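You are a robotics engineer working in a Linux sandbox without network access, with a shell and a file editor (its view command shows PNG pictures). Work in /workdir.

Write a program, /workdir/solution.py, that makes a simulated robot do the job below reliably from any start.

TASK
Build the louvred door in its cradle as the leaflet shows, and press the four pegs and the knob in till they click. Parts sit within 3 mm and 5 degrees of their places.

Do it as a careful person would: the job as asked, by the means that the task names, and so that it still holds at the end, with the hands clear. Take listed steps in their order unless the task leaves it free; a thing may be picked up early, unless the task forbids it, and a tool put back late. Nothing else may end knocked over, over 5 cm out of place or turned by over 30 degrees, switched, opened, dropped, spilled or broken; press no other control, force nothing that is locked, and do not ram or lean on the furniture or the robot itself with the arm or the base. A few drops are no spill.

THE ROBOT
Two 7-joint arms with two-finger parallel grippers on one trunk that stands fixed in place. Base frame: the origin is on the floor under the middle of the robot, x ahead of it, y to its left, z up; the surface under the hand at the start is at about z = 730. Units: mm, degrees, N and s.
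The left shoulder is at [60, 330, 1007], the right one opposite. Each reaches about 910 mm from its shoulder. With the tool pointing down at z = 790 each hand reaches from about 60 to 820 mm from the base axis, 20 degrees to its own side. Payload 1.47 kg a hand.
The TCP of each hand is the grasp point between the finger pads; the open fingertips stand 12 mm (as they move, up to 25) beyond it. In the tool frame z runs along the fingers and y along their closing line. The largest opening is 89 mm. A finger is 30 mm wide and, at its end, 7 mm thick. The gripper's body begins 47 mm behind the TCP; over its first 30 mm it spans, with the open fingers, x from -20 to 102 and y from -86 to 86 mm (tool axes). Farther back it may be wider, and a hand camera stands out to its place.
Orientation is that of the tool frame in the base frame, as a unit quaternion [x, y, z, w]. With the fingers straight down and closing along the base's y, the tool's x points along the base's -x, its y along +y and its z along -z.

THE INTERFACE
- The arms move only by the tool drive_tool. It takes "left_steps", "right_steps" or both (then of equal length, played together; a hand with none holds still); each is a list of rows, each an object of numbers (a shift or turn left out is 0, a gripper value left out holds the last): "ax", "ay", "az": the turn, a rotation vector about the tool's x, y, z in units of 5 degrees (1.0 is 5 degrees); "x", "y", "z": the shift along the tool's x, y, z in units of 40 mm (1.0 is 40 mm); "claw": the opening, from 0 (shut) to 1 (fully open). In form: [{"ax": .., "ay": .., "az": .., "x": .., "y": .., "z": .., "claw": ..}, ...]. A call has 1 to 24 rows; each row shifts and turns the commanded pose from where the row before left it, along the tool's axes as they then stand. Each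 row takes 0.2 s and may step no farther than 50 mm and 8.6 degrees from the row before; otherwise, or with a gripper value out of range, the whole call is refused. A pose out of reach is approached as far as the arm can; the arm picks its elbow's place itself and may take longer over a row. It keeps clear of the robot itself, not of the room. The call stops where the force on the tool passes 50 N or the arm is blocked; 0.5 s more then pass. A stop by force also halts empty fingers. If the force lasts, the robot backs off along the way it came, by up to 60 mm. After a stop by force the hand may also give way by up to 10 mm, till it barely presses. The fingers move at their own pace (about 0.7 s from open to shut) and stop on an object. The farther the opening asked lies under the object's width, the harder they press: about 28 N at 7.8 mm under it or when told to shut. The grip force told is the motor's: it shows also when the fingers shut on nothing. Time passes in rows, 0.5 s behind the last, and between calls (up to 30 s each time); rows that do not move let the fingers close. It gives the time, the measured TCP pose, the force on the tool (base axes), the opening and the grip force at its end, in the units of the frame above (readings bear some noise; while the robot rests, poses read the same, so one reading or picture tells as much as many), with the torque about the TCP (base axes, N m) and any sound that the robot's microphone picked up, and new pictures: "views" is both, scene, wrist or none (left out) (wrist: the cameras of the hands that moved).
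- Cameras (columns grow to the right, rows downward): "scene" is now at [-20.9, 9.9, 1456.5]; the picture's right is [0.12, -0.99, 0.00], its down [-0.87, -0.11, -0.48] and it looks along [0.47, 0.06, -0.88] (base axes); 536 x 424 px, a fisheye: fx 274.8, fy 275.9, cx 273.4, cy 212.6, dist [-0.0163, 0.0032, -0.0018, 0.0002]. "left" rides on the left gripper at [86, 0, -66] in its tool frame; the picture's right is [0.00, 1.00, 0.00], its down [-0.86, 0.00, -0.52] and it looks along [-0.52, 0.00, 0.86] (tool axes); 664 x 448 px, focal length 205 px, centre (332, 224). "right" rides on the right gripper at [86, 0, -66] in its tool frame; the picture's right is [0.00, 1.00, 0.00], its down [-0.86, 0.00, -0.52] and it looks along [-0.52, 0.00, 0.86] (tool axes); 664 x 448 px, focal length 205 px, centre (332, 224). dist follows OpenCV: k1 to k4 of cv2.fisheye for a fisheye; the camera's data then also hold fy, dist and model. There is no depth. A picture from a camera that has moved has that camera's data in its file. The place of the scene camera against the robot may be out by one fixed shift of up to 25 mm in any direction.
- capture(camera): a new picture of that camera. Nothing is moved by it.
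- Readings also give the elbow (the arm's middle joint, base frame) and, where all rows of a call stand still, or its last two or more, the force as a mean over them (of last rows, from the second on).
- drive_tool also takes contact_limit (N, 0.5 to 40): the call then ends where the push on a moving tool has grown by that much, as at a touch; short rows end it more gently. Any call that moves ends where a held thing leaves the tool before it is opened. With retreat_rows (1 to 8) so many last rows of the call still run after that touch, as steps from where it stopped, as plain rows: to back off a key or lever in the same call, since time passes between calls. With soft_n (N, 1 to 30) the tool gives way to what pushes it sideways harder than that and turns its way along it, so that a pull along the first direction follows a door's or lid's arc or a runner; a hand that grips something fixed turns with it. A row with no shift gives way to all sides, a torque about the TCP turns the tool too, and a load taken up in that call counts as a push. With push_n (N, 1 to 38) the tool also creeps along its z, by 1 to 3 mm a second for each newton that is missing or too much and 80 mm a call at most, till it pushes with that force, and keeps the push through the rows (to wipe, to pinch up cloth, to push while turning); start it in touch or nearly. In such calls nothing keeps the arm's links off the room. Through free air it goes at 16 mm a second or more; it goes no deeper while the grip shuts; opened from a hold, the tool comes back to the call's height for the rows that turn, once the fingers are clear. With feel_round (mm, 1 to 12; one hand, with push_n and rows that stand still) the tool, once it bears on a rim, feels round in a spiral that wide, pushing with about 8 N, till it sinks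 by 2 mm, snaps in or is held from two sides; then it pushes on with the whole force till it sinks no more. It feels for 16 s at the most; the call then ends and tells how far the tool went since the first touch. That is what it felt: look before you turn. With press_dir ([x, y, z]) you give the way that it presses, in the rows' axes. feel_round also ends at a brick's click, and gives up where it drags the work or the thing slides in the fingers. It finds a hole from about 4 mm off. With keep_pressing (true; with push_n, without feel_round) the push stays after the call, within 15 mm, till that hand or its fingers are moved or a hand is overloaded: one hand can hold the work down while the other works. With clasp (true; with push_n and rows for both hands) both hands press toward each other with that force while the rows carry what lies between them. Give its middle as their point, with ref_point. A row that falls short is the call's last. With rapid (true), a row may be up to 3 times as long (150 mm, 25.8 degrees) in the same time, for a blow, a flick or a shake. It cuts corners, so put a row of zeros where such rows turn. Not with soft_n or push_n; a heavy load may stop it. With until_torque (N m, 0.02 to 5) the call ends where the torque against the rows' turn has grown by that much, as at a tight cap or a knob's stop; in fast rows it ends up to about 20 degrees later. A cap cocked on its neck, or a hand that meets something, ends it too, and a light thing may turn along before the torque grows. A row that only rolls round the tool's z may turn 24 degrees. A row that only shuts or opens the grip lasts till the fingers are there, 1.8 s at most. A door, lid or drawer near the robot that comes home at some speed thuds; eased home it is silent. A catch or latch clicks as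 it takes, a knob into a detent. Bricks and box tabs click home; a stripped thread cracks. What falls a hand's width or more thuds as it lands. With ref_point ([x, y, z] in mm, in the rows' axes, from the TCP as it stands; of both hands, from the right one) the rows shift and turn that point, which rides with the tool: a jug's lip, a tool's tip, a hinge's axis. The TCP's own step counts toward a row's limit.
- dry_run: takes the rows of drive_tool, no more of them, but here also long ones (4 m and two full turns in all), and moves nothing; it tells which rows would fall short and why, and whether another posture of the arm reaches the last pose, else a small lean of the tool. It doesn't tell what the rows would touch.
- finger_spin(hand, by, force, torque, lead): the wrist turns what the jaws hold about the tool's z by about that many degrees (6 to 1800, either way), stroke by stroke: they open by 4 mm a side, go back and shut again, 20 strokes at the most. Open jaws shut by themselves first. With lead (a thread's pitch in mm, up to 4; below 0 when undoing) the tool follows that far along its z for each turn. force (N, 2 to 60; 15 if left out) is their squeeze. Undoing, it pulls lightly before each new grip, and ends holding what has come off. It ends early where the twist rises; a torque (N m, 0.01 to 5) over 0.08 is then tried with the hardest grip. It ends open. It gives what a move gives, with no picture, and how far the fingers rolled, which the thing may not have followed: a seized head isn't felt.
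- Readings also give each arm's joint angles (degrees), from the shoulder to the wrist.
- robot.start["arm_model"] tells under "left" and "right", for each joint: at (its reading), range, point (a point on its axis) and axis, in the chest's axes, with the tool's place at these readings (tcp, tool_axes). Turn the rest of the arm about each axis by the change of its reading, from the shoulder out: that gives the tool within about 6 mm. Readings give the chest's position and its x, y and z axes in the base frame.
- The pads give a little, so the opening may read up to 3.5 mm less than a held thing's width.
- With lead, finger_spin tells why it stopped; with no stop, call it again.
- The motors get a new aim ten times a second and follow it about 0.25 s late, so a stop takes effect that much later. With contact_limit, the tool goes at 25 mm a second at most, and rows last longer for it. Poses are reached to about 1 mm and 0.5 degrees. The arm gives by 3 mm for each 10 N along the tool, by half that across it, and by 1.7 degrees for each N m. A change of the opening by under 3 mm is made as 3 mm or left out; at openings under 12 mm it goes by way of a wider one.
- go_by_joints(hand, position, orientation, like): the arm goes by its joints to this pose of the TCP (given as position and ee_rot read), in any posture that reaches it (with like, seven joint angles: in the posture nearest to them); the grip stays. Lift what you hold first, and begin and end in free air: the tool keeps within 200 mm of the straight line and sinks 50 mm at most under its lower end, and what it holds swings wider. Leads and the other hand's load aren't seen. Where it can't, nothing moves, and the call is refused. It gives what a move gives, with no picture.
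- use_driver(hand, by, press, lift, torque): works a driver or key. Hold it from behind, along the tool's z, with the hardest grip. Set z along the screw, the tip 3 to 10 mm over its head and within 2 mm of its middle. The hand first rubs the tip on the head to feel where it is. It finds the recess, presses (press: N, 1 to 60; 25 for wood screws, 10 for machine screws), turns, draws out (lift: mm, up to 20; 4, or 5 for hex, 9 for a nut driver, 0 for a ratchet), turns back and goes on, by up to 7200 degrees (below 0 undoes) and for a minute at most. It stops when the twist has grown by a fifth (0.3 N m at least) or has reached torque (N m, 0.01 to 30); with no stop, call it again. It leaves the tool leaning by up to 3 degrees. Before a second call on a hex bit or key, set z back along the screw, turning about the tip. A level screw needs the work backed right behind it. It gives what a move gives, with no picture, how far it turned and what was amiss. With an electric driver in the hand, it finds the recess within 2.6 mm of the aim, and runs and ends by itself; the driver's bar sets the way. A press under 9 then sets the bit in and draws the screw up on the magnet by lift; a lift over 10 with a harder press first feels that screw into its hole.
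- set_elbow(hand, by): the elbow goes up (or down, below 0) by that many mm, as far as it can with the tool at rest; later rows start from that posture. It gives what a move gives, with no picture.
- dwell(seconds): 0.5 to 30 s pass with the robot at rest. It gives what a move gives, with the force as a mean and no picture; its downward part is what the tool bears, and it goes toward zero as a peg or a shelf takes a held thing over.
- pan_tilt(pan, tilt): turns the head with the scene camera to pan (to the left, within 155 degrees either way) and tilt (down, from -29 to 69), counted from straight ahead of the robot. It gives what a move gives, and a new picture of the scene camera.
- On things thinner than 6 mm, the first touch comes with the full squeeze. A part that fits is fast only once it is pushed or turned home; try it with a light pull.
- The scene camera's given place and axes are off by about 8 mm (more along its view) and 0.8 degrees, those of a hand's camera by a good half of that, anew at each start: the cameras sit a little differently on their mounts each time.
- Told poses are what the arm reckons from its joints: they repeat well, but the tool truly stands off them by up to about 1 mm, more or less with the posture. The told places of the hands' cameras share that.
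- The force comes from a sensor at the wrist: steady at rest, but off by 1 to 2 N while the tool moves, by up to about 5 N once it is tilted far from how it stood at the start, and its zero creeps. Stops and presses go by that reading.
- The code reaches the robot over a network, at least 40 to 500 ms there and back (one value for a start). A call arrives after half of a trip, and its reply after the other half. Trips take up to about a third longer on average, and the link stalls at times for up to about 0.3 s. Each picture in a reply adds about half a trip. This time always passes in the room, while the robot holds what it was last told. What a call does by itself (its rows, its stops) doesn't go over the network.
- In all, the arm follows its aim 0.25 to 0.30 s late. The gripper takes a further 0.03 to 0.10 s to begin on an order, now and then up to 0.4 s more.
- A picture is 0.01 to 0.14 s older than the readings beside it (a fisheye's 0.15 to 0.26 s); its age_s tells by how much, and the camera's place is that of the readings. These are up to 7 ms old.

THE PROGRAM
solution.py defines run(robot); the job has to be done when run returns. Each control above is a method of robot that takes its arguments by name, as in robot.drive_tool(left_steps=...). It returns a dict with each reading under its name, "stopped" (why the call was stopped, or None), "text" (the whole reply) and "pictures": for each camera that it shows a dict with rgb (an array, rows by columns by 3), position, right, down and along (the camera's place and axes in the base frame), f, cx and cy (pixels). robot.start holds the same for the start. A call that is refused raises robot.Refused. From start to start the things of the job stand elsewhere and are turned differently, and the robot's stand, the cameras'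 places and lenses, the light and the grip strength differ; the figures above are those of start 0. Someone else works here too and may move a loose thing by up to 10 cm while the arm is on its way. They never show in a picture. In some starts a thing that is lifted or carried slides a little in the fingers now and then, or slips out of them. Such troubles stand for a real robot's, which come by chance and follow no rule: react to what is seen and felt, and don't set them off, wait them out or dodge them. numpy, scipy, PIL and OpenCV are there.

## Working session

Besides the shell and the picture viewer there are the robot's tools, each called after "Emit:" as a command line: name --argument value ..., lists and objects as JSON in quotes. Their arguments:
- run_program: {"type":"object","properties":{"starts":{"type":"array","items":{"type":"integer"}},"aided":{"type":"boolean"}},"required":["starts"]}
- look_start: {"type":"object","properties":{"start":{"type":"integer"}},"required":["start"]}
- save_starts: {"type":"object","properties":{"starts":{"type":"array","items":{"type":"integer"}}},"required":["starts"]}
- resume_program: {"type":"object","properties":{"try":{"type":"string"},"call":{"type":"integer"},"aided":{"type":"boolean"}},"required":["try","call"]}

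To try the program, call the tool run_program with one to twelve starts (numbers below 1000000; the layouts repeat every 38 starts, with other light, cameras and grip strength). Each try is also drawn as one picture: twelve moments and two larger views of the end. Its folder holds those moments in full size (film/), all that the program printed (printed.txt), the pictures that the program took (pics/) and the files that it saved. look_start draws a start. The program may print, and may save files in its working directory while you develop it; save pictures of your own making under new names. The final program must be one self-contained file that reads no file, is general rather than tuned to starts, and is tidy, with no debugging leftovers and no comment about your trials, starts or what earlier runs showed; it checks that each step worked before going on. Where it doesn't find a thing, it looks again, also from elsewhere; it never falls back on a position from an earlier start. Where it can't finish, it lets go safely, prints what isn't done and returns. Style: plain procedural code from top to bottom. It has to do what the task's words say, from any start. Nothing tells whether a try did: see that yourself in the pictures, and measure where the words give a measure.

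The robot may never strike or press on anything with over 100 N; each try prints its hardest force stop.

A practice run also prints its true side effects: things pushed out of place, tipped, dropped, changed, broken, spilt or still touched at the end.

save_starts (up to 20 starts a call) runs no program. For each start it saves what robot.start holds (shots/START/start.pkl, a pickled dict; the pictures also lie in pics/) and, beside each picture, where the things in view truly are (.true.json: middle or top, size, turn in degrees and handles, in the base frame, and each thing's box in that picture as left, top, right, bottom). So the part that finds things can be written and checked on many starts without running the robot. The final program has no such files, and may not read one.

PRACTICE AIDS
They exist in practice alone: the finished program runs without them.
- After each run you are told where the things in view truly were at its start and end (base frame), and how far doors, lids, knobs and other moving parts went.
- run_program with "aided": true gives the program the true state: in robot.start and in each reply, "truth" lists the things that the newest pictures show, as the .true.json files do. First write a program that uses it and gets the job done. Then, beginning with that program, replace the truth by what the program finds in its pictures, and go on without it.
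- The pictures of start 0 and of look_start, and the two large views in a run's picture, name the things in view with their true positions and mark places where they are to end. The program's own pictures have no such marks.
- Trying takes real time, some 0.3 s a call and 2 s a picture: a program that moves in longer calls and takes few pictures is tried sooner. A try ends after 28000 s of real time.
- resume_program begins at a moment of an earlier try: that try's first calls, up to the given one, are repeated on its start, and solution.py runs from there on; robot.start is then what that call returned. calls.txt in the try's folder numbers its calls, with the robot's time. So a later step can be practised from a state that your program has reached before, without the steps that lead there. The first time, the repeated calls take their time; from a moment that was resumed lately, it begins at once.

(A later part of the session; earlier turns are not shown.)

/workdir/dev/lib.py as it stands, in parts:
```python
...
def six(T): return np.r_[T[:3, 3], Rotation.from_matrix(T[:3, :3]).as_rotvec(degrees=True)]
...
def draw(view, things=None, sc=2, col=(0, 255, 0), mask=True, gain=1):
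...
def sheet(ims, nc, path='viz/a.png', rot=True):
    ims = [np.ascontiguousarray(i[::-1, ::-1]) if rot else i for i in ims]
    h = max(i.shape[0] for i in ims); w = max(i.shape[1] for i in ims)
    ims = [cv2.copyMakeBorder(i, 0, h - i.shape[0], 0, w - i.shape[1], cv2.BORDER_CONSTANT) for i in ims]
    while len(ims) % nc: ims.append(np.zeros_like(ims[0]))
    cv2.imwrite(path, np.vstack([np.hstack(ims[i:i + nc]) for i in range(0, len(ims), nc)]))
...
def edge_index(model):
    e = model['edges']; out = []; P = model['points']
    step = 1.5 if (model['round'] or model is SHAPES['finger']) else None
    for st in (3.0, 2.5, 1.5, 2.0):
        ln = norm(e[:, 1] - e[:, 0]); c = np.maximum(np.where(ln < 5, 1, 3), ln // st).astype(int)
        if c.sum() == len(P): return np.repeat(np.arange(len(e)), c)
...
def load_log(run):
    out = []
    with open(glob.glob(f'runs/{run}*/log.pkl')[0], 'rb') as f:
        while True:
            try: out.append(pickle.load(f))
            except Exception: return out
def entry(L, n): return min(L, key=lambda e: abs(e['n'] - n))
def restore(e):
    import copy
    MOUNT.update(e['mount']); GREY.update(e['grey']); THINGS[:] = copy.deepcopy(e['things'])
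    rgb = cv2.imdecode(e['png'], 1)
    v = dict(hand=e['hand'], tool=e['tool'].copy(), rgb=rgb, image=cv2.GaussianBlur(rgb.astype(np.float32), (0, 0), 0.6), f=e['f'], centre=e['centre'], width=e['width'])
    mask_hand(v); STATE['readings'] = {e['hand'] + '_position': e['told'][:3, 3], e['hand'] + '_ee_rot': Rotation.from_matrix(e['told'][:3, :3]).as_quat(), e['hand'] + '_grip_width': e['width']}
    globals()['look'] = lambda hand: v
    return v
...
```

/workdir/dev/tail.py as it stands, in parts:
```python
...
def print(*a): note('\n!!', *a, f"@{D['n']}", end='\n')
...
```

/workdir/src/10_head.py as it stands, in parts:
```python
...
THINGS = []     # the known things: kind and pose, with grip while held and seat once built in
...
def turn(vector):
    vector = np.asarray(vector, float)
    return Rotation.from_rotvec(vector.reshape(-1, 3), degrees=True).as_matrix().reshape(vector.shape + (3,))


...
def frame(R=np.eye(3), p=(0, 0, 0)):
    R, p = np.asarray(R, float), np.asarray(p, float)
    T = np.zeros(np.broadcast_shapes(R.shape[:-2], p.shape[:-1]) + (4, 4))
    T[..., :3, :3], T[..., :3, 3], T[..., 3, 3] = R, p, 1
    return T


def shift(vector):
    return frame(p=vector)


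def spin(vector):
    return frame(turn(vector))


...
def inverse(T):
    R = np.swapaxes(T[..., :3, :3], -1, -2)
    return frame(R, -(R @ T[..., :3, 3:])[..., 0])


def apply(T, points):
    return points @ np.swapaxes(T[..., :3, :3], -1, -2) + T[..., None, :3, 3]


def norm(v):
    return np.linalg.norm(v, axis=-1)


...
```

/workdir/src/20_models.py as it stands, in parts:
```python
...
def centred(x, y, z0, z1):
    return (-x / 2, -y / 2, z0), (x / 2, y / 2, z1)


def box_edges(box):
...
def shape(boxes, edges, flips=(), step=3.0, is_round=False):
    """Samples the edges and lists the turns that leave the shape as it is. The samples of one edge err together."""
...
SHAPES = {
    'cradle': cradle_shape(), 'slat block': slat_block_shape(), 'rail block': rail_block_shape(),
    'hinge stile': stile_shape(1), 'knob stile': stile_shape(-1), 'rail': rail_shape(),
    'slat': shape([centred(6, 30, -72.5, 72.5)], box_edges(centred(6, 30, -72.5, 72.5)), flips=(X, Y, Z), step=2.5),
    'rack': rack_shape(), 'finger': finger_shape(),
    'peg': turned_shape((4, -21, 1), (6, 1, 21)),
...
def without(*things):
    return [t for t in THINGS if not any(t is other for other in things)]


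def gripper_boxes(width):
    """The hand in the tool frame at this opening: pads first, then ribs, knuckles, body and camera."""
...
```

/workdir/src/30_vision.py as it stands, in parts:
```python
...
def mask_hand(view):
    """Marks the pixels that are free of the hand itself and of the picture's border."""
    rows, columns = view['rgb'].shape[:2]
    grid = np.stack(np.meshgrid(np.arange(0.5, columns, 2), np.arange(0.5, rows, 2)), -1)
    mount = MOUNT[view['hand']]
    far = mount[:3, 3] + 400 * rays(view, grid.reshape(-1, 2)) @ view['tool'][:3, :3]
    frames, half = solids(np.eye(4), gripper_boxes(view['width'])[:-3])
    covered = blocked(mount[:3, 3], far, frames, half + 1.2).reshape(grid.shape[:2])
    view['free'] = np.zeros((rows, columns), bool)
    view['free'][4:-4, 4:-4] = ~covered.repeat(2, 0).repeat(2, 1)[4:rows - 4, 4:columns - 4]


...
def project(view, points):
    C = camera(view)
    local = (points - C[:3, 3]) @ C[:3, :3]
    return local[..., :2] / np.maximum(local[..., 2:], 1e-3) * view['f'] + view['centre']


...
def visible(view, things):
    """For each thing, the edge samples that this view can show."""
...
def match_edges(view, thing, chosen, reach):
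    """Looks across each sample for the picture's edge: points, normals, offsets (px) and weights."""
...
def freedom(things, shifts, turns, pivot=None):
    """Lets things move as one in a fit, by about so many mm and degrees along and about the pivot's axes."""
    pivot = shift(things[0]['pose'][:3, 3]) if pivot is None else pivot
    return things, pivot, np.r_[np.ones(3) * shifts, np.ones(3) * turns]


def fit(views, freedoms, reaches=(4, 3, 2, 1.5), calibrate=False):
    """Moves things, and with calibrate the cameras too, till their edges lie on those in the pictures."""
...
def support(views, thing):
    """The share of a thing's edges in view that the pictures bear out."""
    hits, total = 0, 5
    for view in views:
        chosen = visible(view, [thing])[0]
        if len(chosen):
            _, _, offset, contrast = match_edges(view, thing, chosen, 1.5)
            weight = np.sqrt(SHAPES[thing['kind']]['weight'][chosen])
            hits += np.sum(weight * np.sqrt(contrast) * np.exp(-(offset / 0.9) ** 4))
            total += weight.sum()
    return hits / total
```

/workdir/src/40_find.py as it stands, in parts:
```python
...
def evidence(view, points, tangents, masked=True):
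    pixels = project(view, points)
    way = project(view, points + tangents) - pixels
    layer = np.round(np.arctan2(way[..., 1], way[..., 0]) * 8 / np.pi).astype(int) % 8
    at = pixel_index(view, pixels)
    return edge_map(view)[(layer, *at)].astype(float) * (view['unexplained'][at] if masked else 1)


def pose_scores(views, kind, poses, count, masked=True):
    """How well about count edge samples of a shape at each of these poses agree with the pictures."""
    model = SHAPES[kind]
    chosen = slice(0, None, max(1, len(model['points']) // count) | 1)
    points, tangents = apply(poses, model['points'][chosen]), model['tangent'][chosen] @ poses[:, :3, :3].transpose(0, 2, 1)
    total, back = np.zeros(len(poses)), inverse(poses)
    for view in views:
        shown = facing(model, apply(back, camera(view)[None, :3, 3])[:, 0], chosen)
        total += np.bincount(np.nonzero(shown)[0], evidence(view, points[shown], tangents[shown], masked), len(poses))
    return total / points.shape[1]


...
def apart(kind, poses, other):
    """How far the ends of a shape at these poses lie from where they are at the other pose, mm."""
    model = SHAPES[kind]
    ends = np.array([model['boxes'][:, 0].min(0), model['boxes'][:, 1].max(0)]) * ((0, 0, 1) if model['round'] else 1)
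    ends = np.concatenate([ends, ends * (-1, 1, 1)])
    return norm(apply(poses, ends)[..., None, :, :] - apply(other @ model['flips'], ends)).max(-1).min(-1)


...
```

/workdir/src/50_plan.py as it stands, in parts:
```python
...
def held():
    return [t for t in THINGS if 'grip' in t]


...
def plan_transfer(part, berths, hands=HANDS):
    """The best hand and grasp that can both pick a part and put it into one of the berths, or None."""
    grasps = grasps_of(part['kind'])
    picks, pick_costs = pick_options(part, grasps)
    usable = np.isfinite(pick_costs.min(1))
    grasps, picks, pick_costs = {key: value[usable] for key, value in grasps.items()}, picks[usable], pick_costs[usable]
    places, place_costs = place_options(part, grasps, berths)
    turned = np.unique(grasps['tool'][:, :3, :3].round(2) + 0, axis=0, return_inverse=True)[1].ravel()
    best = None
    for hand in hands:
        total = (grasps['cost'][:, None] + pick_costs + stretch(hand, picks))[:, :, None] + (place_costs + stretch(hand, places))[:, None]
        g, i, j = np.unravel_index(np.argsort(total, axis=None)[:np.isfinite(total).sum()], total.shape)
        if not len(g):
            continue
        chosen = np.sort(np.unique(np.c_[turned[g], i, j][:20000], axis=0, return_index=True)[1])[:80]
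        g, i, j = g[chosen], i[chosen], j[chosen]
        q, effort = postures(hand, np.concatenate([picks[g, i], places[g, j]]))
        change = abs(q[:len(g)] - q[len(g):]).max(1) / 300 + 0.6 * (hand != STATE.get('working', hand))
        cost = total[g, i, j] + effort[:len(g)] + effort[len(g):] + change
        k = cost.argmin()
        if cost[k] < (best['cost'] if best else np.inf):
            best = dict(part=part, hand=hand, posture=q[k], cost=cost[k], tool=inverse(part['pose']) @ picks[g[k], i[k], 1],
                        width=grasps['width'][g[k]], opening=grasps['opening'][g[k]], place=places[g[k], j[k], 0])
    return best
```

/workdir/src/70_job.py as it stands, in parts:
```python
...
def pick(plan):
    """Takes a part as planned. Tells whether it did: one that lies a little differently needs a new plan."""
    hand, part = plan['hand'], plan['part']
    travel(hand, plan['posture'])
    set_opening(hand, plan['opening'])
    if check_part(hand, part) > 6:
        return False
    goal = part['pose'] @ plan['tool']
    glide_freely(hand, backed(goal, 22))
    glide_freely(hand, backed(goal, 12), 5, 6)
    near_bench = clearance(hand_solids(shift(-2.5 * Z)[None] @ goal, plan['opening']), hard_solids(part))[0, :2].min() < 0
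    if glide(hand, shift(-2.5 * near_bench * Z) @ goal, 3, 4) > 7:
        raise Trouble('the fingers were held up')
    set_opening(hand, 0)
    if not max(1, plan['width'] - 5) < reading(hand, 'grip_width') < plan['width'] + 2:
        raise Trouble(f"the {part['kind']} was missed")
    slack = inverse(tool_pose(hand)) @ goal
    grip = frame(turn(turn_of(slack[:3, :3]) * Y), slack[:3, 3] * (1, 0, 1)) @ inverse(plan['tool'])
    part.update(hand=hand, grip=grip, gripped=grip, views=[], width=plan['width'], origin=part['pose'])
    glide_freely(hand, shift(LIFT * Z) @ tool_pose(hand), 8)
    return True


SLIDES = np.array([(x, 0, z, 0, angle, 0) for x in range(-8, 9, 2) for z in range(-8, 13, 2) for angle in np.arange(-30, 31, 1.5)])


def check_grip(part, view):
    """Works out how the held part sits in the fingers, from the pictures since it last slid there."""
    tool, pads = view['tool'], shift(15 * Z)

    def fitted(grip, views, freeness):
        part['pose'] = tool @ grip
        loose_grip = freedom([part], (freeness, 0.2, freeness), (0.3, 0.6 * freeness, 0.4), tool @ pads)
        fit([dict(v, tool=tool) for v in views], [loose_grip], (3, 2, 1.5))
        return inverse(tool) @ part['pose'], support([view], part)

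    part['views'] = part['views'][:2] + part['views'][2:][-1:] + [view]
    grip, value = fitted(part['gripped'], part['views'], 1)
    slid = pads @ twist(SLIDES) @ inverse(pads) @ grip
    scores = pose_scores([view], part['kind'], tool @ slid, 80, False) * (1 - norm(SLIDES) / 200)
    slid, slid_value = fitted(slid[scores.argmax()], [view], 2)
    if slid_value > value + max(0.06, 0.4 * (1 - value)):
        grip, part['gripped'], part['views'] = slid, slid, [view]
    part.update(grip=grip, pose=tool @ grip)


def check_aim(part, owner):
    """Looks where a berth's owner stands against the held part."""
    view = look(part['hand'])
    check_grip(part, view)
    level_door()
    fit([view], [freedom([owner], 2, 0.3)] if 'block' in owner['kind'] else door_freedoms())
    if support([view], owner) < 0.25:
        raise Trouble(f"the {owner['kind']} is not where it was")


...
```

```bash
cd /workdir; cat runs/022_start4/out.txt | cut -c1-420; echo; cat runs/022_start5/out.txt | cut -c1-420; cat dev/slides.py
```

```text
survey t=56 cpu=18 cradle(445.6 309.9) peg:3
0 hinge s@35 | R c6 w28 t15>15 d1.4 m78@39 g27.9 T(0.3 0.4 6.8)(0.7 0.2 0.0) SLID(-0.1 -0.2 1.4)@57 T(0.0 0.5 12.4)(0.1 0.1 0.0) p-1.1 m82@65 t=110
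1 rail@65 | L c6 w40 t0>0 d1.6 m86@70 g40.1 T(-0.4 0.1 3.5) T(-0.5 -0.2 14.6) p-2.2 m56@97 t=156
2 rail@97 | L c4 w40 t15>15 d1.5 m75@101 g40.1 T(-0.2 -0.0 15.6) p-1.8 m55@121 t=190
3 slat@121 | L c4 w6 t0>0 d1.7 m82@125 g6.1 SLID(-5.8 4.1 -2.8)@131 h(-1.2 1.0 0.8) T(0.8 -0.2 4.9) T(-0.4 -0.5 4.8) T(1.1 1.6 4.4) T(0.2 -0.7 4.3) T(1.6 0.3 4.0) T(-0.8 -0.5 4.2) T(1.1 -1.9 4.4) T(-0.8 1.1 4.1) T(1.4 2.2 4.1) T(-1.2 -1.9 10.8) p-1.1 m72@209 t=294
4 slat@209 | L c4 w6 t0>0 d1.0 m75@213 g6.1 T(0.1 0.5 10.7) p3.1 m81@230 t=322
5 slat@230 | L c4 w6 t0>0 d0.9 m78@233 g6.1 SLID(-3.9 13.3 -0.5)@239 h(0.3 -0.2 1.4) h(0.8 1.4 -0.4) T(-0.6 -0.2 10.5) p0.3 m71@249 t=350
6 slat@249 | L c4 w6 t0>0 d1.9 m76@253 g6.1 SLID(-6.6 4.4 -4.3)@259 T(0.2 -0.2 3.6) SLID(0.9 2.4 -0.2)@271 T(-0.3 0.4 6.1) T(-0.2 0.5 5.6) T(-0.1 -1.1 5.7) T(1.2 0.7 5.5) T(-0.9 0.4 5.4) T(0.5 -1.3 5.1) T(-1.8 1.8 5.4) T(0.7 1.4 5.9) T(-1.0 -1.6 5.8) T(-0.6 2.5 6.2) T(0.1 -3.3 5.6) 
!! slat: the slat would not go in @344
T(-0.6 -0.5 5.6) T(-0.3 -0.2 6.0) T(-1.0 1.8 6.3) T(-0.6 -1.3 6.1) T(0.3 0.2 6.5) survey t=571 cpu=13 cradle(445.7 309.9) 
6 slat@419 | L c6 w6 t18>0 d2.3 m76@423 g6.1 T(-0.3 -0.0 11.6) p-0.1 m82@440 t=618
7 slat@440 | L c5 w6 t4>0 d1.5 m68@444 g6.1 T(0.1 0.3 10.2) p-0.5 m70@462 t=650
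8 slat@462 | L c5 w6 t0>0 d2.4 m69@465 g6.1 T(-0.1 -0.0 10.4) p-1.3 m74@483 t=680
9 slat@483 | L c5 w6 t0>0 d2.5 m72@487 g6.1 T(0.5 -0.1 11.2) p1.0 m74@507 t=716
10 slat@507 | L c5 w6 t15>15 d2.9 m75@511 g6.1 T(0.8 -0.5 -1.2) T(0.6 -0.8 -0.9) T(0.5 1.5 -0.7) T(0.2 -1.7 -1.1) T(2.0 -0.4 -0.6) T(0.3 0.1 -0.8) T(2.4 -2.0 -0.8) SLID(-6.5 5.4 -4.7)@563 T(-0.8 1.0 4.3) T(1.9 1.6 4.0) T(-1.3 -1.1 3.6) T(0.6 3.0 3.9) T(-0.2 -3.5 4.3) 
!! slat: the slat would not go in @598

!! Not done: slat, slat, knob stile, peg, peg, peg, peg, knob @598
end t=826 real=1592 cpu=57 looks=121

survey t=51 cpu=19 cradle(546.0 260.3) peg:3
0 hinge s@36 | L c5 w28 t0>0 d1.2 m73@40 g27.9 T(-0.1 0.9 6.2)(0.4 -0.4 -0.1) T(0.2 -0.7 12.5)(-0.5 0.4 0.0) p-0.5 m70@67 t=109
1 rail@67 | L c5 w40 t15>15 d4.0 m62@71 g39.9 h(-1.5 0.4 -1.3) h(-0.6 1.3 1.0) T(-0.2 0.7 3.1) T(1.0 -0.2 13.3) p-2.6 m58@96 t=152
2 rail@96 | L c4 w40 t15>15 d1.5 m81@100 g39.9 s37@108 s22@110 T(1.6 -0.0 -1.1) s18@116 T(0.9 -0.2 -0.9) s18@124 T(0.5 1.7 -0.0) s25@129 T(1.1 -2.3 -0.3) s25@137 T(0.2 -0.2 0.6) s23@145 T(-0.6 -0.2 1.6) s25@150 T(0.9 -2.1 0.6) s24@158 T(-0.4 1.4 0.6) s25@164 T(1.2 1.3 -0.0) s25@170 T(-1.3 -1.6 14.5) p6.2 m31@179 t=246
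3 slat@179 | L c5 w6 t0>0 d1.2 m78@183 g6.0 T(1.9 -3.7 9.5) short21@202 
!! slat: the hand was held up @202
survey t=334 cpu=16 cradle(546.7 260.0) slat:8 peg:3
3 slat@241 | L c6 w6 t0>0 d1.0 m81@246 g6.0 short5@256 T(-5.5 -0.0 0.8) short3@264 T(-5.2 -0.5 0.4) short3@272 SLID(-0.2 0.2 -0.3)@273 T(-5.1 2.4 0.3) short3@280 T(-2.1 -0.4 0.2) T(0.7 0.7 0.4) short4@296 T(-0.8 -0.4 3.9) T(-1.2 -1.9 4.0) T(-1.6 2.7 3.4) T(-1.2 1.2 3.6) T(-1.3 -2.1 3.2) T(-0.3 5.1 5.9) T(-0.4 -2.3 0.6) 
!! slat: the slat would not go in @343

!! Not done: slat, slat, slat, slat, slat, slat, slat, slat, slat, knob stile, peg, peg, peg, peg, knob @343
end t=468 real=971 cpu=49 looks=69
exec(open('dev/lib.py').read())
NM={'slat':'louvre slat','rail':'tenoned rail','peg':'walnut peg','knob':'white knob'}
for run in sys.argv[1:]:
    L=load_log(run); last=None; out=[]
    for e in L:
        h=[t for t in e['things'] if 'grip' in t]
        if not h or not e['truth']: last=None; continue
        p=h[0]; c=[t for t in e['truth'] if t['name']==NM.get(p['kind'],p['kind'])]
        if not c: continue
        t=min(c,key=lambda t:norm(t['centre']-p['pose'][:3,3])); loc=apply(inverse(e['told']),np.array([t['centre']],float))[0]
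        if last is None: ref=p['gripped'][:3,3]; last=ref
        if norm(loc-last)>2.6: out.append(f"{p['kind'][:4]}@{e['n']} {(loc-ref).round(1)} t{t['tilt']}")
        last=loc
    print(run,out)
```

```bash
cd /workdir; cat > dev/v4.py <<'EOF'
exec(open('dev/lib.py').read())
L=load_log('022_start4'); ims=[]
for n in (131,133,136,239,241):
    e=entry(L,n); v=restore(e); p=held()[0]
    print(e['n'],e['tag'],six(p['grip']))
    if n in (131,136,239): ims.append(draw(v,[],sc=3,mask=False,gain=1.3)[3*20:3*330,3*262:3*402])
    if n in (136,): ims.append(draw(v,[p],sc=3,mask=True,gain=1.3)[3*20:3*330,3*262:3*402])
sheet(ims,4)
EOF
python dev/v4.py
```

```text
131 grip slat [  13.36   -0.     67.43 -127.13  127.13   -0.34]
134 grip slat [   5.03   -0.14   72.08 -125.58  125.72   -3.28]
136 grip slat [   5.76   -0.09   71.19 -125.42  125.5    -3.73]
239 grip slat [  12.88    0.     66.84  127.27 -127.27   -0.03]
241 grip slat [   8.59    0.3    80.27 -127.3   127.1    -0.79]
```

View /workdir/viz/a.png

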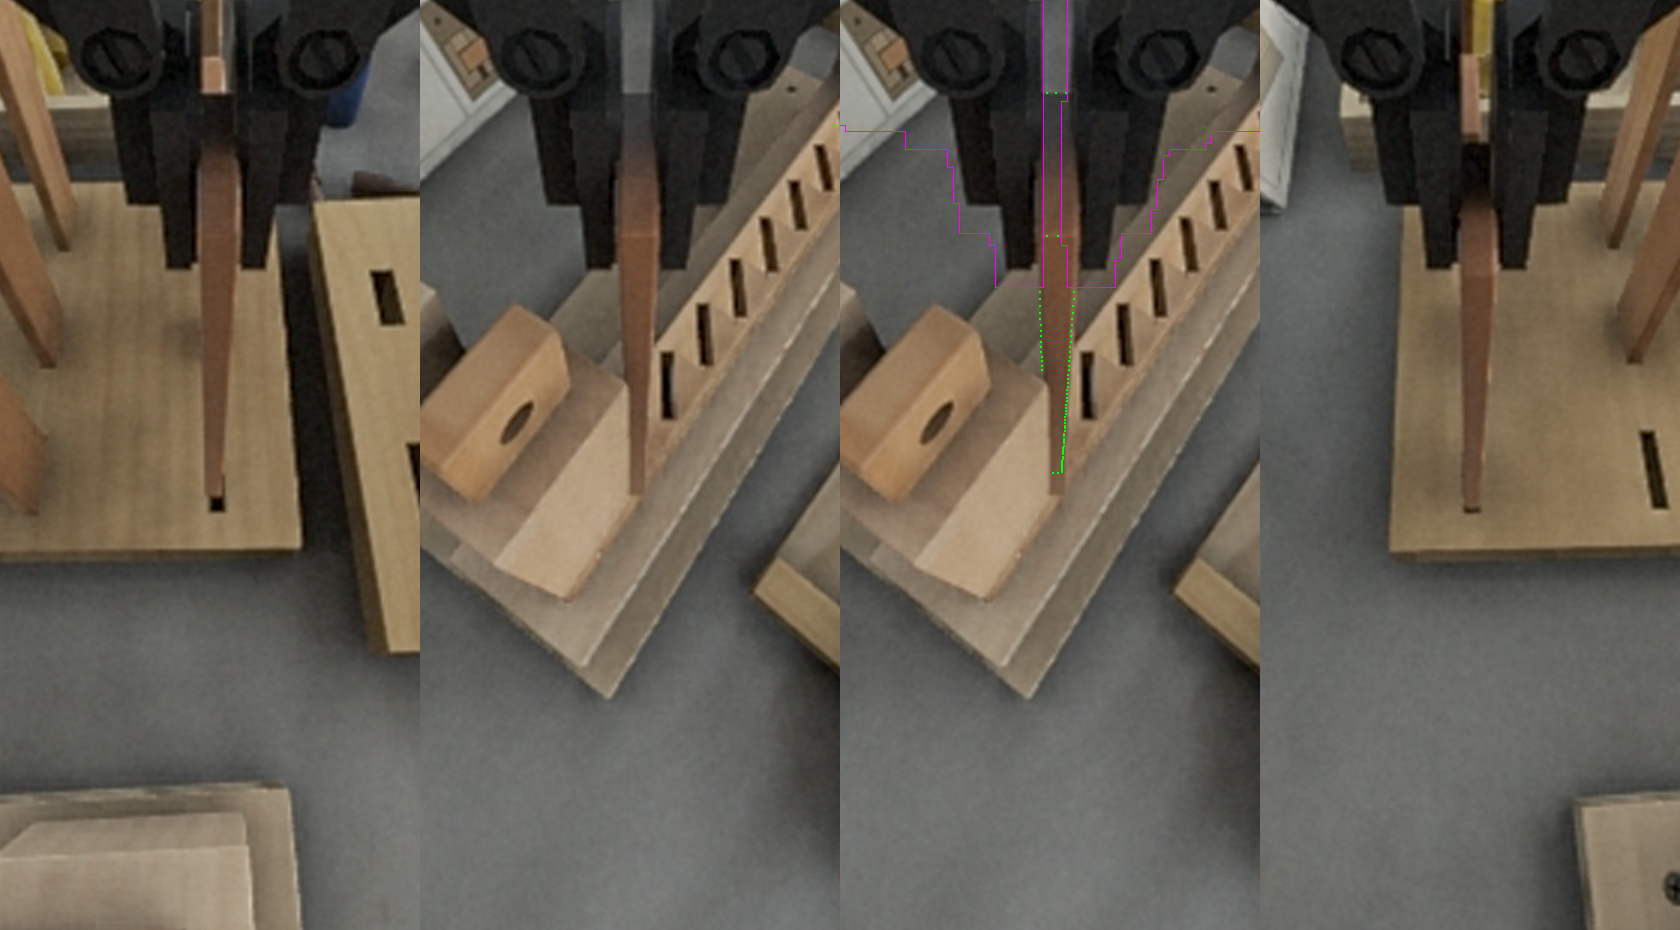

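```bash
cd /workdir; python - <<'EOF'
import re
s=open('src/70_job.py').read()
a=s.index('SLIDES = np.array'); b=s.index('def check_aim')
s=s[:a]+'''def check_grip(part, view):
    """Works out how the held part sits in the fingers: it may have slid down in them, or swung about the pads."""
    tool, kind = view['tool'], part['kind']
    views = part['views'] = [dict(v, tool=tool) for v in part['views'][-1:]] + [view]
    part['downs'] = part['downs'][:1] + [np.degrees(np.arctan2(-tool[2, 0], -tool[2, 2]))]
    pads = tool @ shift(part['pads'])
    downs, slides, swings = np.array(list(itertools.product(part['downs'], range(0, 33, 2), np.arange(-30, 30.1, 0.75)))).T
    poses = pads @ frame(turn(swings[:, None] * Y), slides[:, None] * (turn(downs[:, None] * Y) @ Z)) @ inverse(pads) @ tool @ part['gripped']
    doubt = 0.04 * (slides > 0) + 0.012 * np.sqrt(abs(swings))
    order = np.argsort(doubt * 0.5 - pose_scores([view], kind, poses, 999, False))[:200]
    chosen = [doubt.argmin(), apart(kind, poses, tool @ part['grip']).argmin()]
    for k in order:
        if len(chosen) < 10 and apart(kind, poses[chosen], poses[k]).min() > 3:
            chosen.append(k)
    tried = []
    for k in dict.fromkeys(chosen):
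        part['pose'] = poses[k]
        fit(views, [freedom([part], (0.5, 0.2, 1), (0.3, 0.5, 0.4), pads @ spin(downs[k] * Y))], (2, 1.5))
        tried.append((support([view], part) + 0.5 * support(views[:1], part) - doubt[k], part['pose']))
    part['pose'] = max(tried, key=lambda pair: pair[0])[1]
    part['grip'] = inverse(tool) @ part['pose']


'''+s[b:]
s=s.replace("part.update(hand=hand, grip=grip, gripped=grip, views=[], width=plan['width'], origin=part['pose'])","part.update(hand=hand, grip=grip, gripped=grip, views=[], downs=[], pads=plan['pads'], width=plan['width'], origin=part['pose'])")
open('src/70_job.py','w').write(s)
s=open('src/50_plan.py').read()
s=s.replace("width=grasps['width'][g[k]], opening","pads=apply(inverse(grasps['tool'][g[k]]), grasps['contact'][g[k], None])[0],\n                        width=grasps['width'][g[k]], opening")
open('src/50_plan.py','w').write(s)
s=open('src/30_vision.py').read()
s=s.replace("weight = np.sqrt(SHAPES[thing['kind']]['weight'][chosen])","weight = SHAPES[thing['kind']]['weight'][chosen]")
open('src/30_vision.py','w').write(s)
s=open('src/40_find.py').read()
s=s.replace("""        total += np.bincount(np.nonzero(shown)[0], evidence(view, points[shown], tangents[shown], masked), len(poses))
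    return total / points.shape[1]""","""        which, sample = np.nonzero(shown)
        total += np.bincount(which, weight[sample] * evidence(view, points[shown], tangents[shown], masked), len(poses))
    return total / weight.sum()""")
s=s.replace("    total, back = np.zeros(len(poses)), inverse(poses)\n","    total, back, weight = np.zeros(len(poses)), inverse(poses), model['weight'][chosen] ** (0 if masked else 1)\n")
open('src/40_find.py','w').write(s)
EOF
cat > dev/g2.py <<'EOF'
exec(open('dev/lib.py').read())
NM={'slat':'louvre slat','rail':'tenoned rail','peg':'walnut peg','knob':'white knob'}
for run in sys.argv[1:]:
    L=load_log(run); part=None; out=[]; n=0; t0=time.time(); errs=[]
    for e in L:
        h=[t for t in e['things'] if 'grip' in t]
        if not h: part=None; continue
        v=restore(e); p=held()[0]
        if part is None: part=dict(p,grip=p['gripped'],views=[],downs=[]); part.setdefault('pads',15*Z); first=e['n']
        THINGS[:]=without(p)+[part]
        part['pose']=v['tool']@part['grip']
        check_grip(part,v); n+=1
        d=six(shift(-15*Z)@part['grip']@inverse(part['gripped'])@shift(15*Z))
        c=[t for t in e['truth'] or [] if t['name']==NM.get(p['kind'],p['kind'])]
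        err=None
        if c:
            t=min(c,key=lambda t:norm(t['centre']-p['pose'][:3,3])); err=part['grip'][:3,3]-apply(inverse(e['told']),np.array([t['centre']],float))[0]
            if norm(err)<40: errs.append(err)
        if abs(d).max()>2.0 or (err is not None and 3.3<norm(err)<40): out.append(f"{p['kind'][:2]}{p['width']:.0f}@{e['n']}{'*' if e['n']==first else ''}({d[0]:.0f} {d[2]:.0f} {d[4]:.0f})e({err[0]:.0f} {err[2]:.0f})" if err is not None else f"@{e['n']}{d.round()}")
    print(run,n,f'{(time.time()-t0)/n:.2f}s',np.median(errs,0).round(1),np.median(abs(errs-np.median(errs,0)),0).round(1),' '.join(out)[:900])
EOF
(python dev/g2.py 022_start0 022_start1 022_start2 022_start3 > /tmp/a.txt 2>&1 &  python dev/g2.py 022_start4 022_start5 022_start8 022_start9 > /tmp/b.txt 2>&1; wait); cat /tmp/a.txt /tmp/b.txt
```

```text
022_start0 58 0.69s [-0.3  0.1 -0.2] [0.4 0.3 0.5] hi28@65(0 -1 3)e(0 -1) hi28@70(-0 -1 5)e(-0 -0) hi28@78(-0 -1 6)e(0 -1) hi28@86(-0 -1 7)e(-0 -0) hi28@93(-1 -1 8)e(-0 -0) hi28@101(-1 -1 9)e(-1 -1) hi28@109(-1 -1 9)e(-0 -1) hi28@117(-1 -1 10)e(-0 -0) hi28@125(-1 -1 11)e(-0 -0) hi28@133(-1 -1 12)e(0 -1) hi28@223(-0 -1 4)e(-0 -1) sl6@286*(0 -0 2)e(4 0) sl6@319(-0 22 -4)e(-2 21) sl6@359*(0 3 -12)e(-9 -1) sl6@362(0 3 -12)e(-10 -1) kn28@499*(-1 4 0)e(-1 4)
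022_start1 47 0.40s [-0.9 -0.4  0.7] [0.6 0.9 0.7] sl30@232*(0 0 -1)e(-3 0) sl30@307*(0 1 -1)e(-3 1) sl30@310(-1 2 1)e(-2 3) sl30@318(-1 2 1)e(-0 3) sl6@335*(0 -0 2)e(3 1)
022_start2 39 0.60s [-0.8  0.3  1. ] [0.7 0.4 1.2] sl6@117*(-0 3 -11)e(-9 -1) sl6@127(-0 24 -15)e(-12 20) sl6@135(-0 24 -14)e(-11 20) sl6@205*(-0 23 -16)e(-13 18) sl30@274*(-15 11 2)e(-15 12) sl30@278(-16 12 1)e(-17 14) sl30@280(-14 11 -4)e(-15 13) sl30@288(-12 12 -1)e(-13 15) sl30@294(-16 12 1)e(-16 14) sl30@301(-16 12 1)e(-17 15) sl30@327(1 -1 -2)e(-0 2) sl30@335(-7 7 -5)e(-8 10) sl30@340(0 -0 -4)e(-1 2) sl30@348(-1 0 -5)e(-3 3) sl30@356(-19 14 -7)e(-21 17)
022_start3 48 0.58s [-1.2  0.1  1.2] [1.3 0.3 1.8] sl6@208(-2 30 -8)e(-8 32) sl6@213(-2 31 -10)e(-10 33) sl6@218(-2 31 -10)e(-10 33) sl6@226(-0 26 -13)e(-11 29) sl6@231(-1 28 -9)e(-8 30) sl6@238(-0 26 -11)e(-10 29) sl6@259(-1 20 -10)e(-8 23) sl6@266(-1 20 -10)e(-8 23) sl6@271(-1 20 -10)e(-8 23) sl6@281(-2 32 -7)e(-4 33) sl6@283(-4 28 -5)e(-4 28) sl6@290(-5 31 -5)e(-5 32) sl6@295(-4 28 -5)e(-4 28) sl6@303(-4 27 -6)e(-5 28) sl6@311(-2 14 -4)e(-1 15) sl6@316(-4 28 -5)e(-4 28) sl6@322(-4 28 -7)e(-6 30) sl6@329(-4 27 -6)e(-4 28) sl6@336(-4 28 -4)e(-4 29) sl6@342(-3 24 -11)e(-8 25) sl6@349(-4 29 -6)e(-5 30) sl6@357(-4 29 -6)e(-5 31)
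022_start4 75 0.51s [-0.8 -0.   0.2] [0.5 0.3 0.5] sl6@150(-0 -0 -2)e(-1 0) sl6@158(-0 -1 -4)e(-1 1) sl6@178(-0 -1 -3)e(-1 -0) sl6@200(0 -0 -2)e(1 0) sl6@239*(-0 13 1)e(0 1) sl6@241(-0 12 -0)e(-1 0) sl6@243(0 12 -0)e(-1 -0) sl6@271(-1 3 -2)e(-2 1) sl6@277(-1 3 -2)e(-1 1) sl6@285(-1 3 -2)e(-2 1) sl6@292(-1 3 -1)e(-1 1) sl6@300(-0 3 -1)e(-1 1) sl6@308(-0 3 -1)e(-2 0) sl6@313(-0 3 -1)e(-2 1) sl6@318(-0 3 -1)e(-2 0) sl6@323(-1 3 -1)e(-2 1) sl6@331(-0 3 -1)e(-1 1) sl6@337(-0 3 -1)e(-1 1) sl6@346(-0 3 -1)e(-1 1) sl6@348(-0 3 -1)e(-0 -0) sl6@356(-0 2 -1)e(-1 0) sl6@362(-0 2 -1)e(-1 0) sl6@370(-0 3 -1)e(-1 1) sl6@376(-0 3 -0)e(-1 0) sl6@450*(-1 16 1)e(-4 15) sl6@454(0 0 0)e(-4 -1) sl6@456(0 12 -3)e(-8 12) sl6@584(5 20 -7)e(-2 22)
022_start5 37 0.61s [ 0.6 -0.3 -0.6] [0.8 0.5 0.6] ra40@106*(-7 24 -0)e(-1 1) ra40@108(-8 24 -0)e(1 1) ra40@110(-8 26 -4)e(4 5) ra40@116(-9 22 -9)e(2 -0) ra40@124(-8 22 -10)e(3 -1) ra40@129(-8 22 -10)e(3 0) ra40@137(-8 21 -10)e(4 -1) ra40@145(-6 19 -11)e(4 -3) ra40@150(-8 24 -9)e(5 3) ra40@158(-8 22 -10)e(4 1) ra40@164(-7 20 -10)e(6 -1) ra40@170(-8 21 -10)e(5 0) sl6@189*(0 21 -15)e(-16 6) sl6@192(0 9 4)e(-0 -1) sl6@194(0 26 -10)e(-12 13) sl6@289(0 28 -10)e(-8 24) sl6@297(0 27 -10)e(-8 23)
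022_start8 51 0.47s [-0.4  0.2 -0.1] [0.6 0.2 0.3] sl6@122*(-0 9 -14)e(-12 4) sl6@186*(0 3 -13)e(-10 -2) sl6@199(0 24 -6)e(-4 22) sl6@261(-0 0 -2)e(-1 0) sl6@269(-0 0 -2)e(0 0) sl6@277(-4 16 -4)e(-6 15) sl6@282(-4 13 -0)e(-1 14) sl6@339*(-0 0 2)e(2 -1)
022_start9 40 0.65s [-0.5  0.2  0. ] [0.6 0.2 0.5] ra40@65*(0 0 2)e(1 0) sl6@109(0 24 -5)e(-4 22) sl6@111(0 24 -13)e(-11 20) sl6@119(0 24 -13)e(-11 19) sl6@136*(0 3 -12)e(-11 -1) sl6@246(-0 -0 2)e(1 -0) sl6@254(-0 -0 2)e(1 0) sl6@260(0 30 -8)e(-8 28) sl6@267(0 30 -8)e(-8 28) sl6@272(-0 -0 2)e(1 0) sl6@280(-0 -0 2)e(1 -0)
```

```bash
cd /workdir; cat > dev/v4.py <<'EOF'
exec(open('dev/lib.py').read())
ims=[]
for run,n in (('3',208),('9',109),('2',127),('0',359),('2',274)):
    L=load_log('022_start'+run)
    e=entry(L,n); v=restore(e); p=held()[0]
    first=[x for x in L if x['n']<=n and x['tag'].startswith('pick')][-1]; g=[t for t in L[L.index(first)+1]['things'] if 'grip' in t][0]['gripped']
    p['pose']=v['tool']@g
    c=visible(v,[p])[0]; idx=edge_index(SHAPES['slat'])[c]; _,_,off,con=match_edges(v,p,c,2)
    print(run,e['n'],[(int(k),int((idx==k).sum()),round(float(np.median(off[idx==k])),1),round(float(con[idx==k].mean()),1)) for k in np.unique(idx)])
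    cx=int(project(v,p['pose'][:3,3])[0])
    ims.append(draw(v,[],sc=4,mask=False,gain=1.3)[4*130:4*330,4*(cx-22):4*(cx+22)])
    ims.append(draw(v,[p],sc=4,mask=False,gain=1.3)[4*130:4*330,4*(cx-22):4*(cx+22)])
sheet(ims,10)
EOF
python dev/v4.py
```

```text
3 208 [(0, 3, -1.8, 0.0), (1, 1, -0.9, 1.0), (3, 1, -1.0, 1.0), (8, 53, 0.4, 0.8), (10, 53, -0.8, 0.9)]
9 109 [(1, 2, -1.0, 1.0), (2, 3, -0.0, 1.0), (3, 1, 0.7, 1.0), (9, 38, -0.5, 1.0), (11, 38, 0.6, 1.0)]
2 127 [(1, 2, 0.6, 1.0), (2, 3, -1.8, 0.0), (3, 2, -0.9, 1.0), (9, 37, -0.5, 0.9), (11, 37, 0.4, 1.0)]
0 359 [(1, 2, -0.5, 1.0), (2, 1, -1.8, 0.0), (3, 1, 1.9, 1.0), (9, 18, -0.7, 0.9), (11, 37, 0.1, 1.0)]
2 274 [(1, 3, 0.2, 0.9), (3, 3, -1.5, 1.0), (6, 12, -1.8, 0.1), (7, 8, -1.5, 0.4)]
```

View /workdir/viz/a.png

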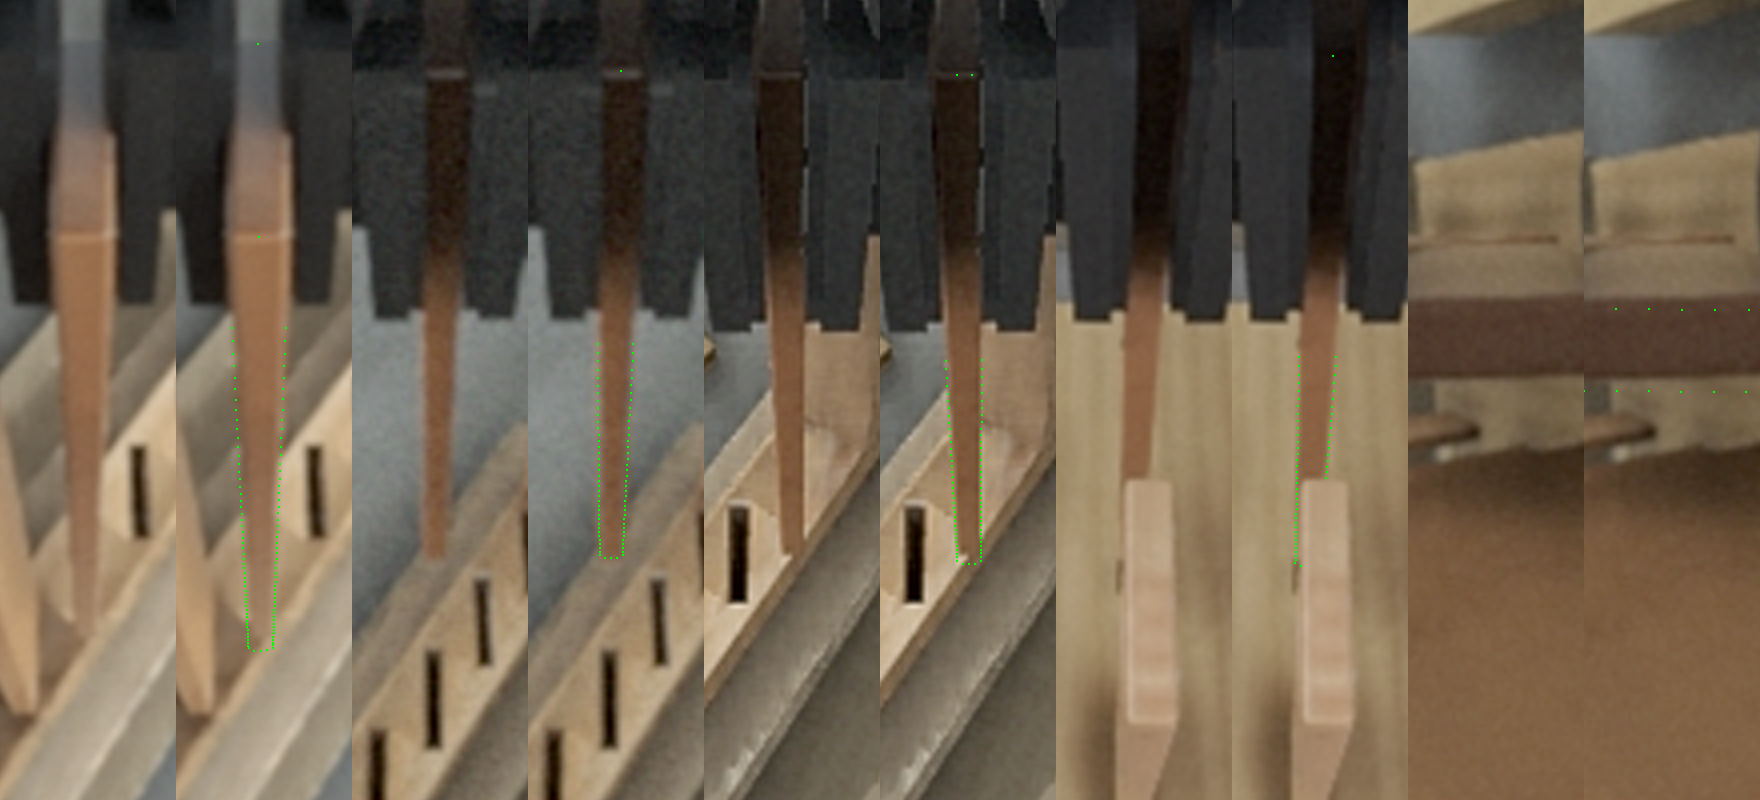

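```bash
cd /workdir; python - <<'EOF'
s=open('src/20_models.py').read()
s=s.replace("box_edges(centred(6, 30, -72.5, 72.5))","box_edges(centred(5.2, 29.6, -72.4, 72.4))")
open('src/20_models.py','w').write(s)
s=open('src/30_vision.py').read()
s=s.replace("gripper_boxes(view['width'])[:-3]","gripper_boxes(view['width'] + 2)[:-3]")
open('src/30_vision.py','w').write(s)
EOF
cat > dev/g2.sh <<'EOF'
(python dev/g2.py 022_start0 022_start1 022_start2 022_start3 > /tmp/a.txt 2>&1 &  python dev/g2.py 022_start4 022_start5 022_start8 022_start9 > /tmp/b.txt 2>&1; wait); cat /tmp/a.txt /tmp/b.txt
EOF
sed -i 's/if abs(d).max()>2.0 or (err is not None and 3.3<norm(err)<40)/if (err is not None and 3.6<norm(err)<40)/' dev/g2.py; sh dev/g2.sh
```

```text
022_start0 58 0.69s [-0.   0.1 -0.3] [0.6 0.3 0.4] sl6@286*(0 -0 2)e(4 0) sl6@314*(0 -1 3)e(4 -0) kn28@499*(-1 4 0)e(-1 4)
022_start1 47 0.52s [-0.4 -0.4  0.3] [0.5 0.8 0.8] sl30@232*(-1 4 1)e(-2 4)
022_start2 39 0.57s [0.  0.3 0.5] [0.6 0.4 0.9] sl30@274*(-22 17 0)e(-23 18) sl30@278(-22 17 0)e(-24 19) sl30@280(-23 17 0)e(-23 19) sl30@288(-23 17 0)e(-23 19)
022_start3 48 0.38s [-0.5  0.1  0.3] [1.1 0.3 0.8] sl6@171*(5 17 0)e(5 18) sl6@259(-1 22 -4)e(-1 24) sl6@266(-1 22 -4)e(-2 25) sl6@271(-2 22 -4)e(-3 25) sl6@281(-1 24 -6)e(-2 25) sl6@283(-1 24 -7)e(-3 24) sl6@290(-1 24 -7)e(-4 25) sl6@295(-1 24 -7)e(-3 24) sl6@303(-1 24 -7)e(-4 24) sl6@311(-1 24 -7)e(-4 25) sl6@316(-1 24 -6)e(-2 25) sl6@322(-1 24 -6)e(-2 25) sl6@329(-0 22 -9)e(-4 24) sl6@336(-0 22 -9)e(-4 24) sl6@342(-1 22 -9)e(-4 24) sl6@349(-1 22 -9)e(-4 24) sl6@357(-0 23 -7)e(-2 25)
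022_start4 75 0.45s [-0.3  0.1 -0.3] [0.4 0.2 0.3] sl6@429*(8 26 -4)e(6 26) sl6@450*(-1 9 -0)e(-5 8) sl6@454(-1 9 -0)e(-6 8) sl6@456(-0 9 -1)e(-5 7) sl6@591(5 20 -4)e(1 21)
022_start5 37 0.62s [ 0.8 -0.3 -1. ] [0.7 0.4 0.8] ra40@110(-7 23 -0)e(8 2) ra40@145(-6 20 -10)e(5 -2) ra40@150(-7 20 -11)e(4 -2) ra40@158(-9 22 -10)e(4 1) ra40@164(-8 22 -10)e(5 0) ra40@170(-8 22 -10)e(5 1) sl6@189*(0 12 -13)e(-14 -3) sl6@194(0 32 0)e(-3 22) sl6@281(0 1 6)e(6 1)
022_start8 51 0.59s [ 0.1  0.2 -0.3] [0.6 0.2 0.3] sl6@199(0 23 -2)e(-1 22) sl6@245(1 -1 2)e(5 -0) sl6@253(1 -1 2)e(5 0) sl6@300*(-6 19 -1)e(-5 19) sl6@305(1 -1 1)e(3 -0) sl6@321(1 -1 2)e(5 1)
022_start9 40 0.46s [ 0.1  0.2 -0.4] [0.3 0.3 0.4] sl6@136*(0 3 -12)e(-11 -1)
```

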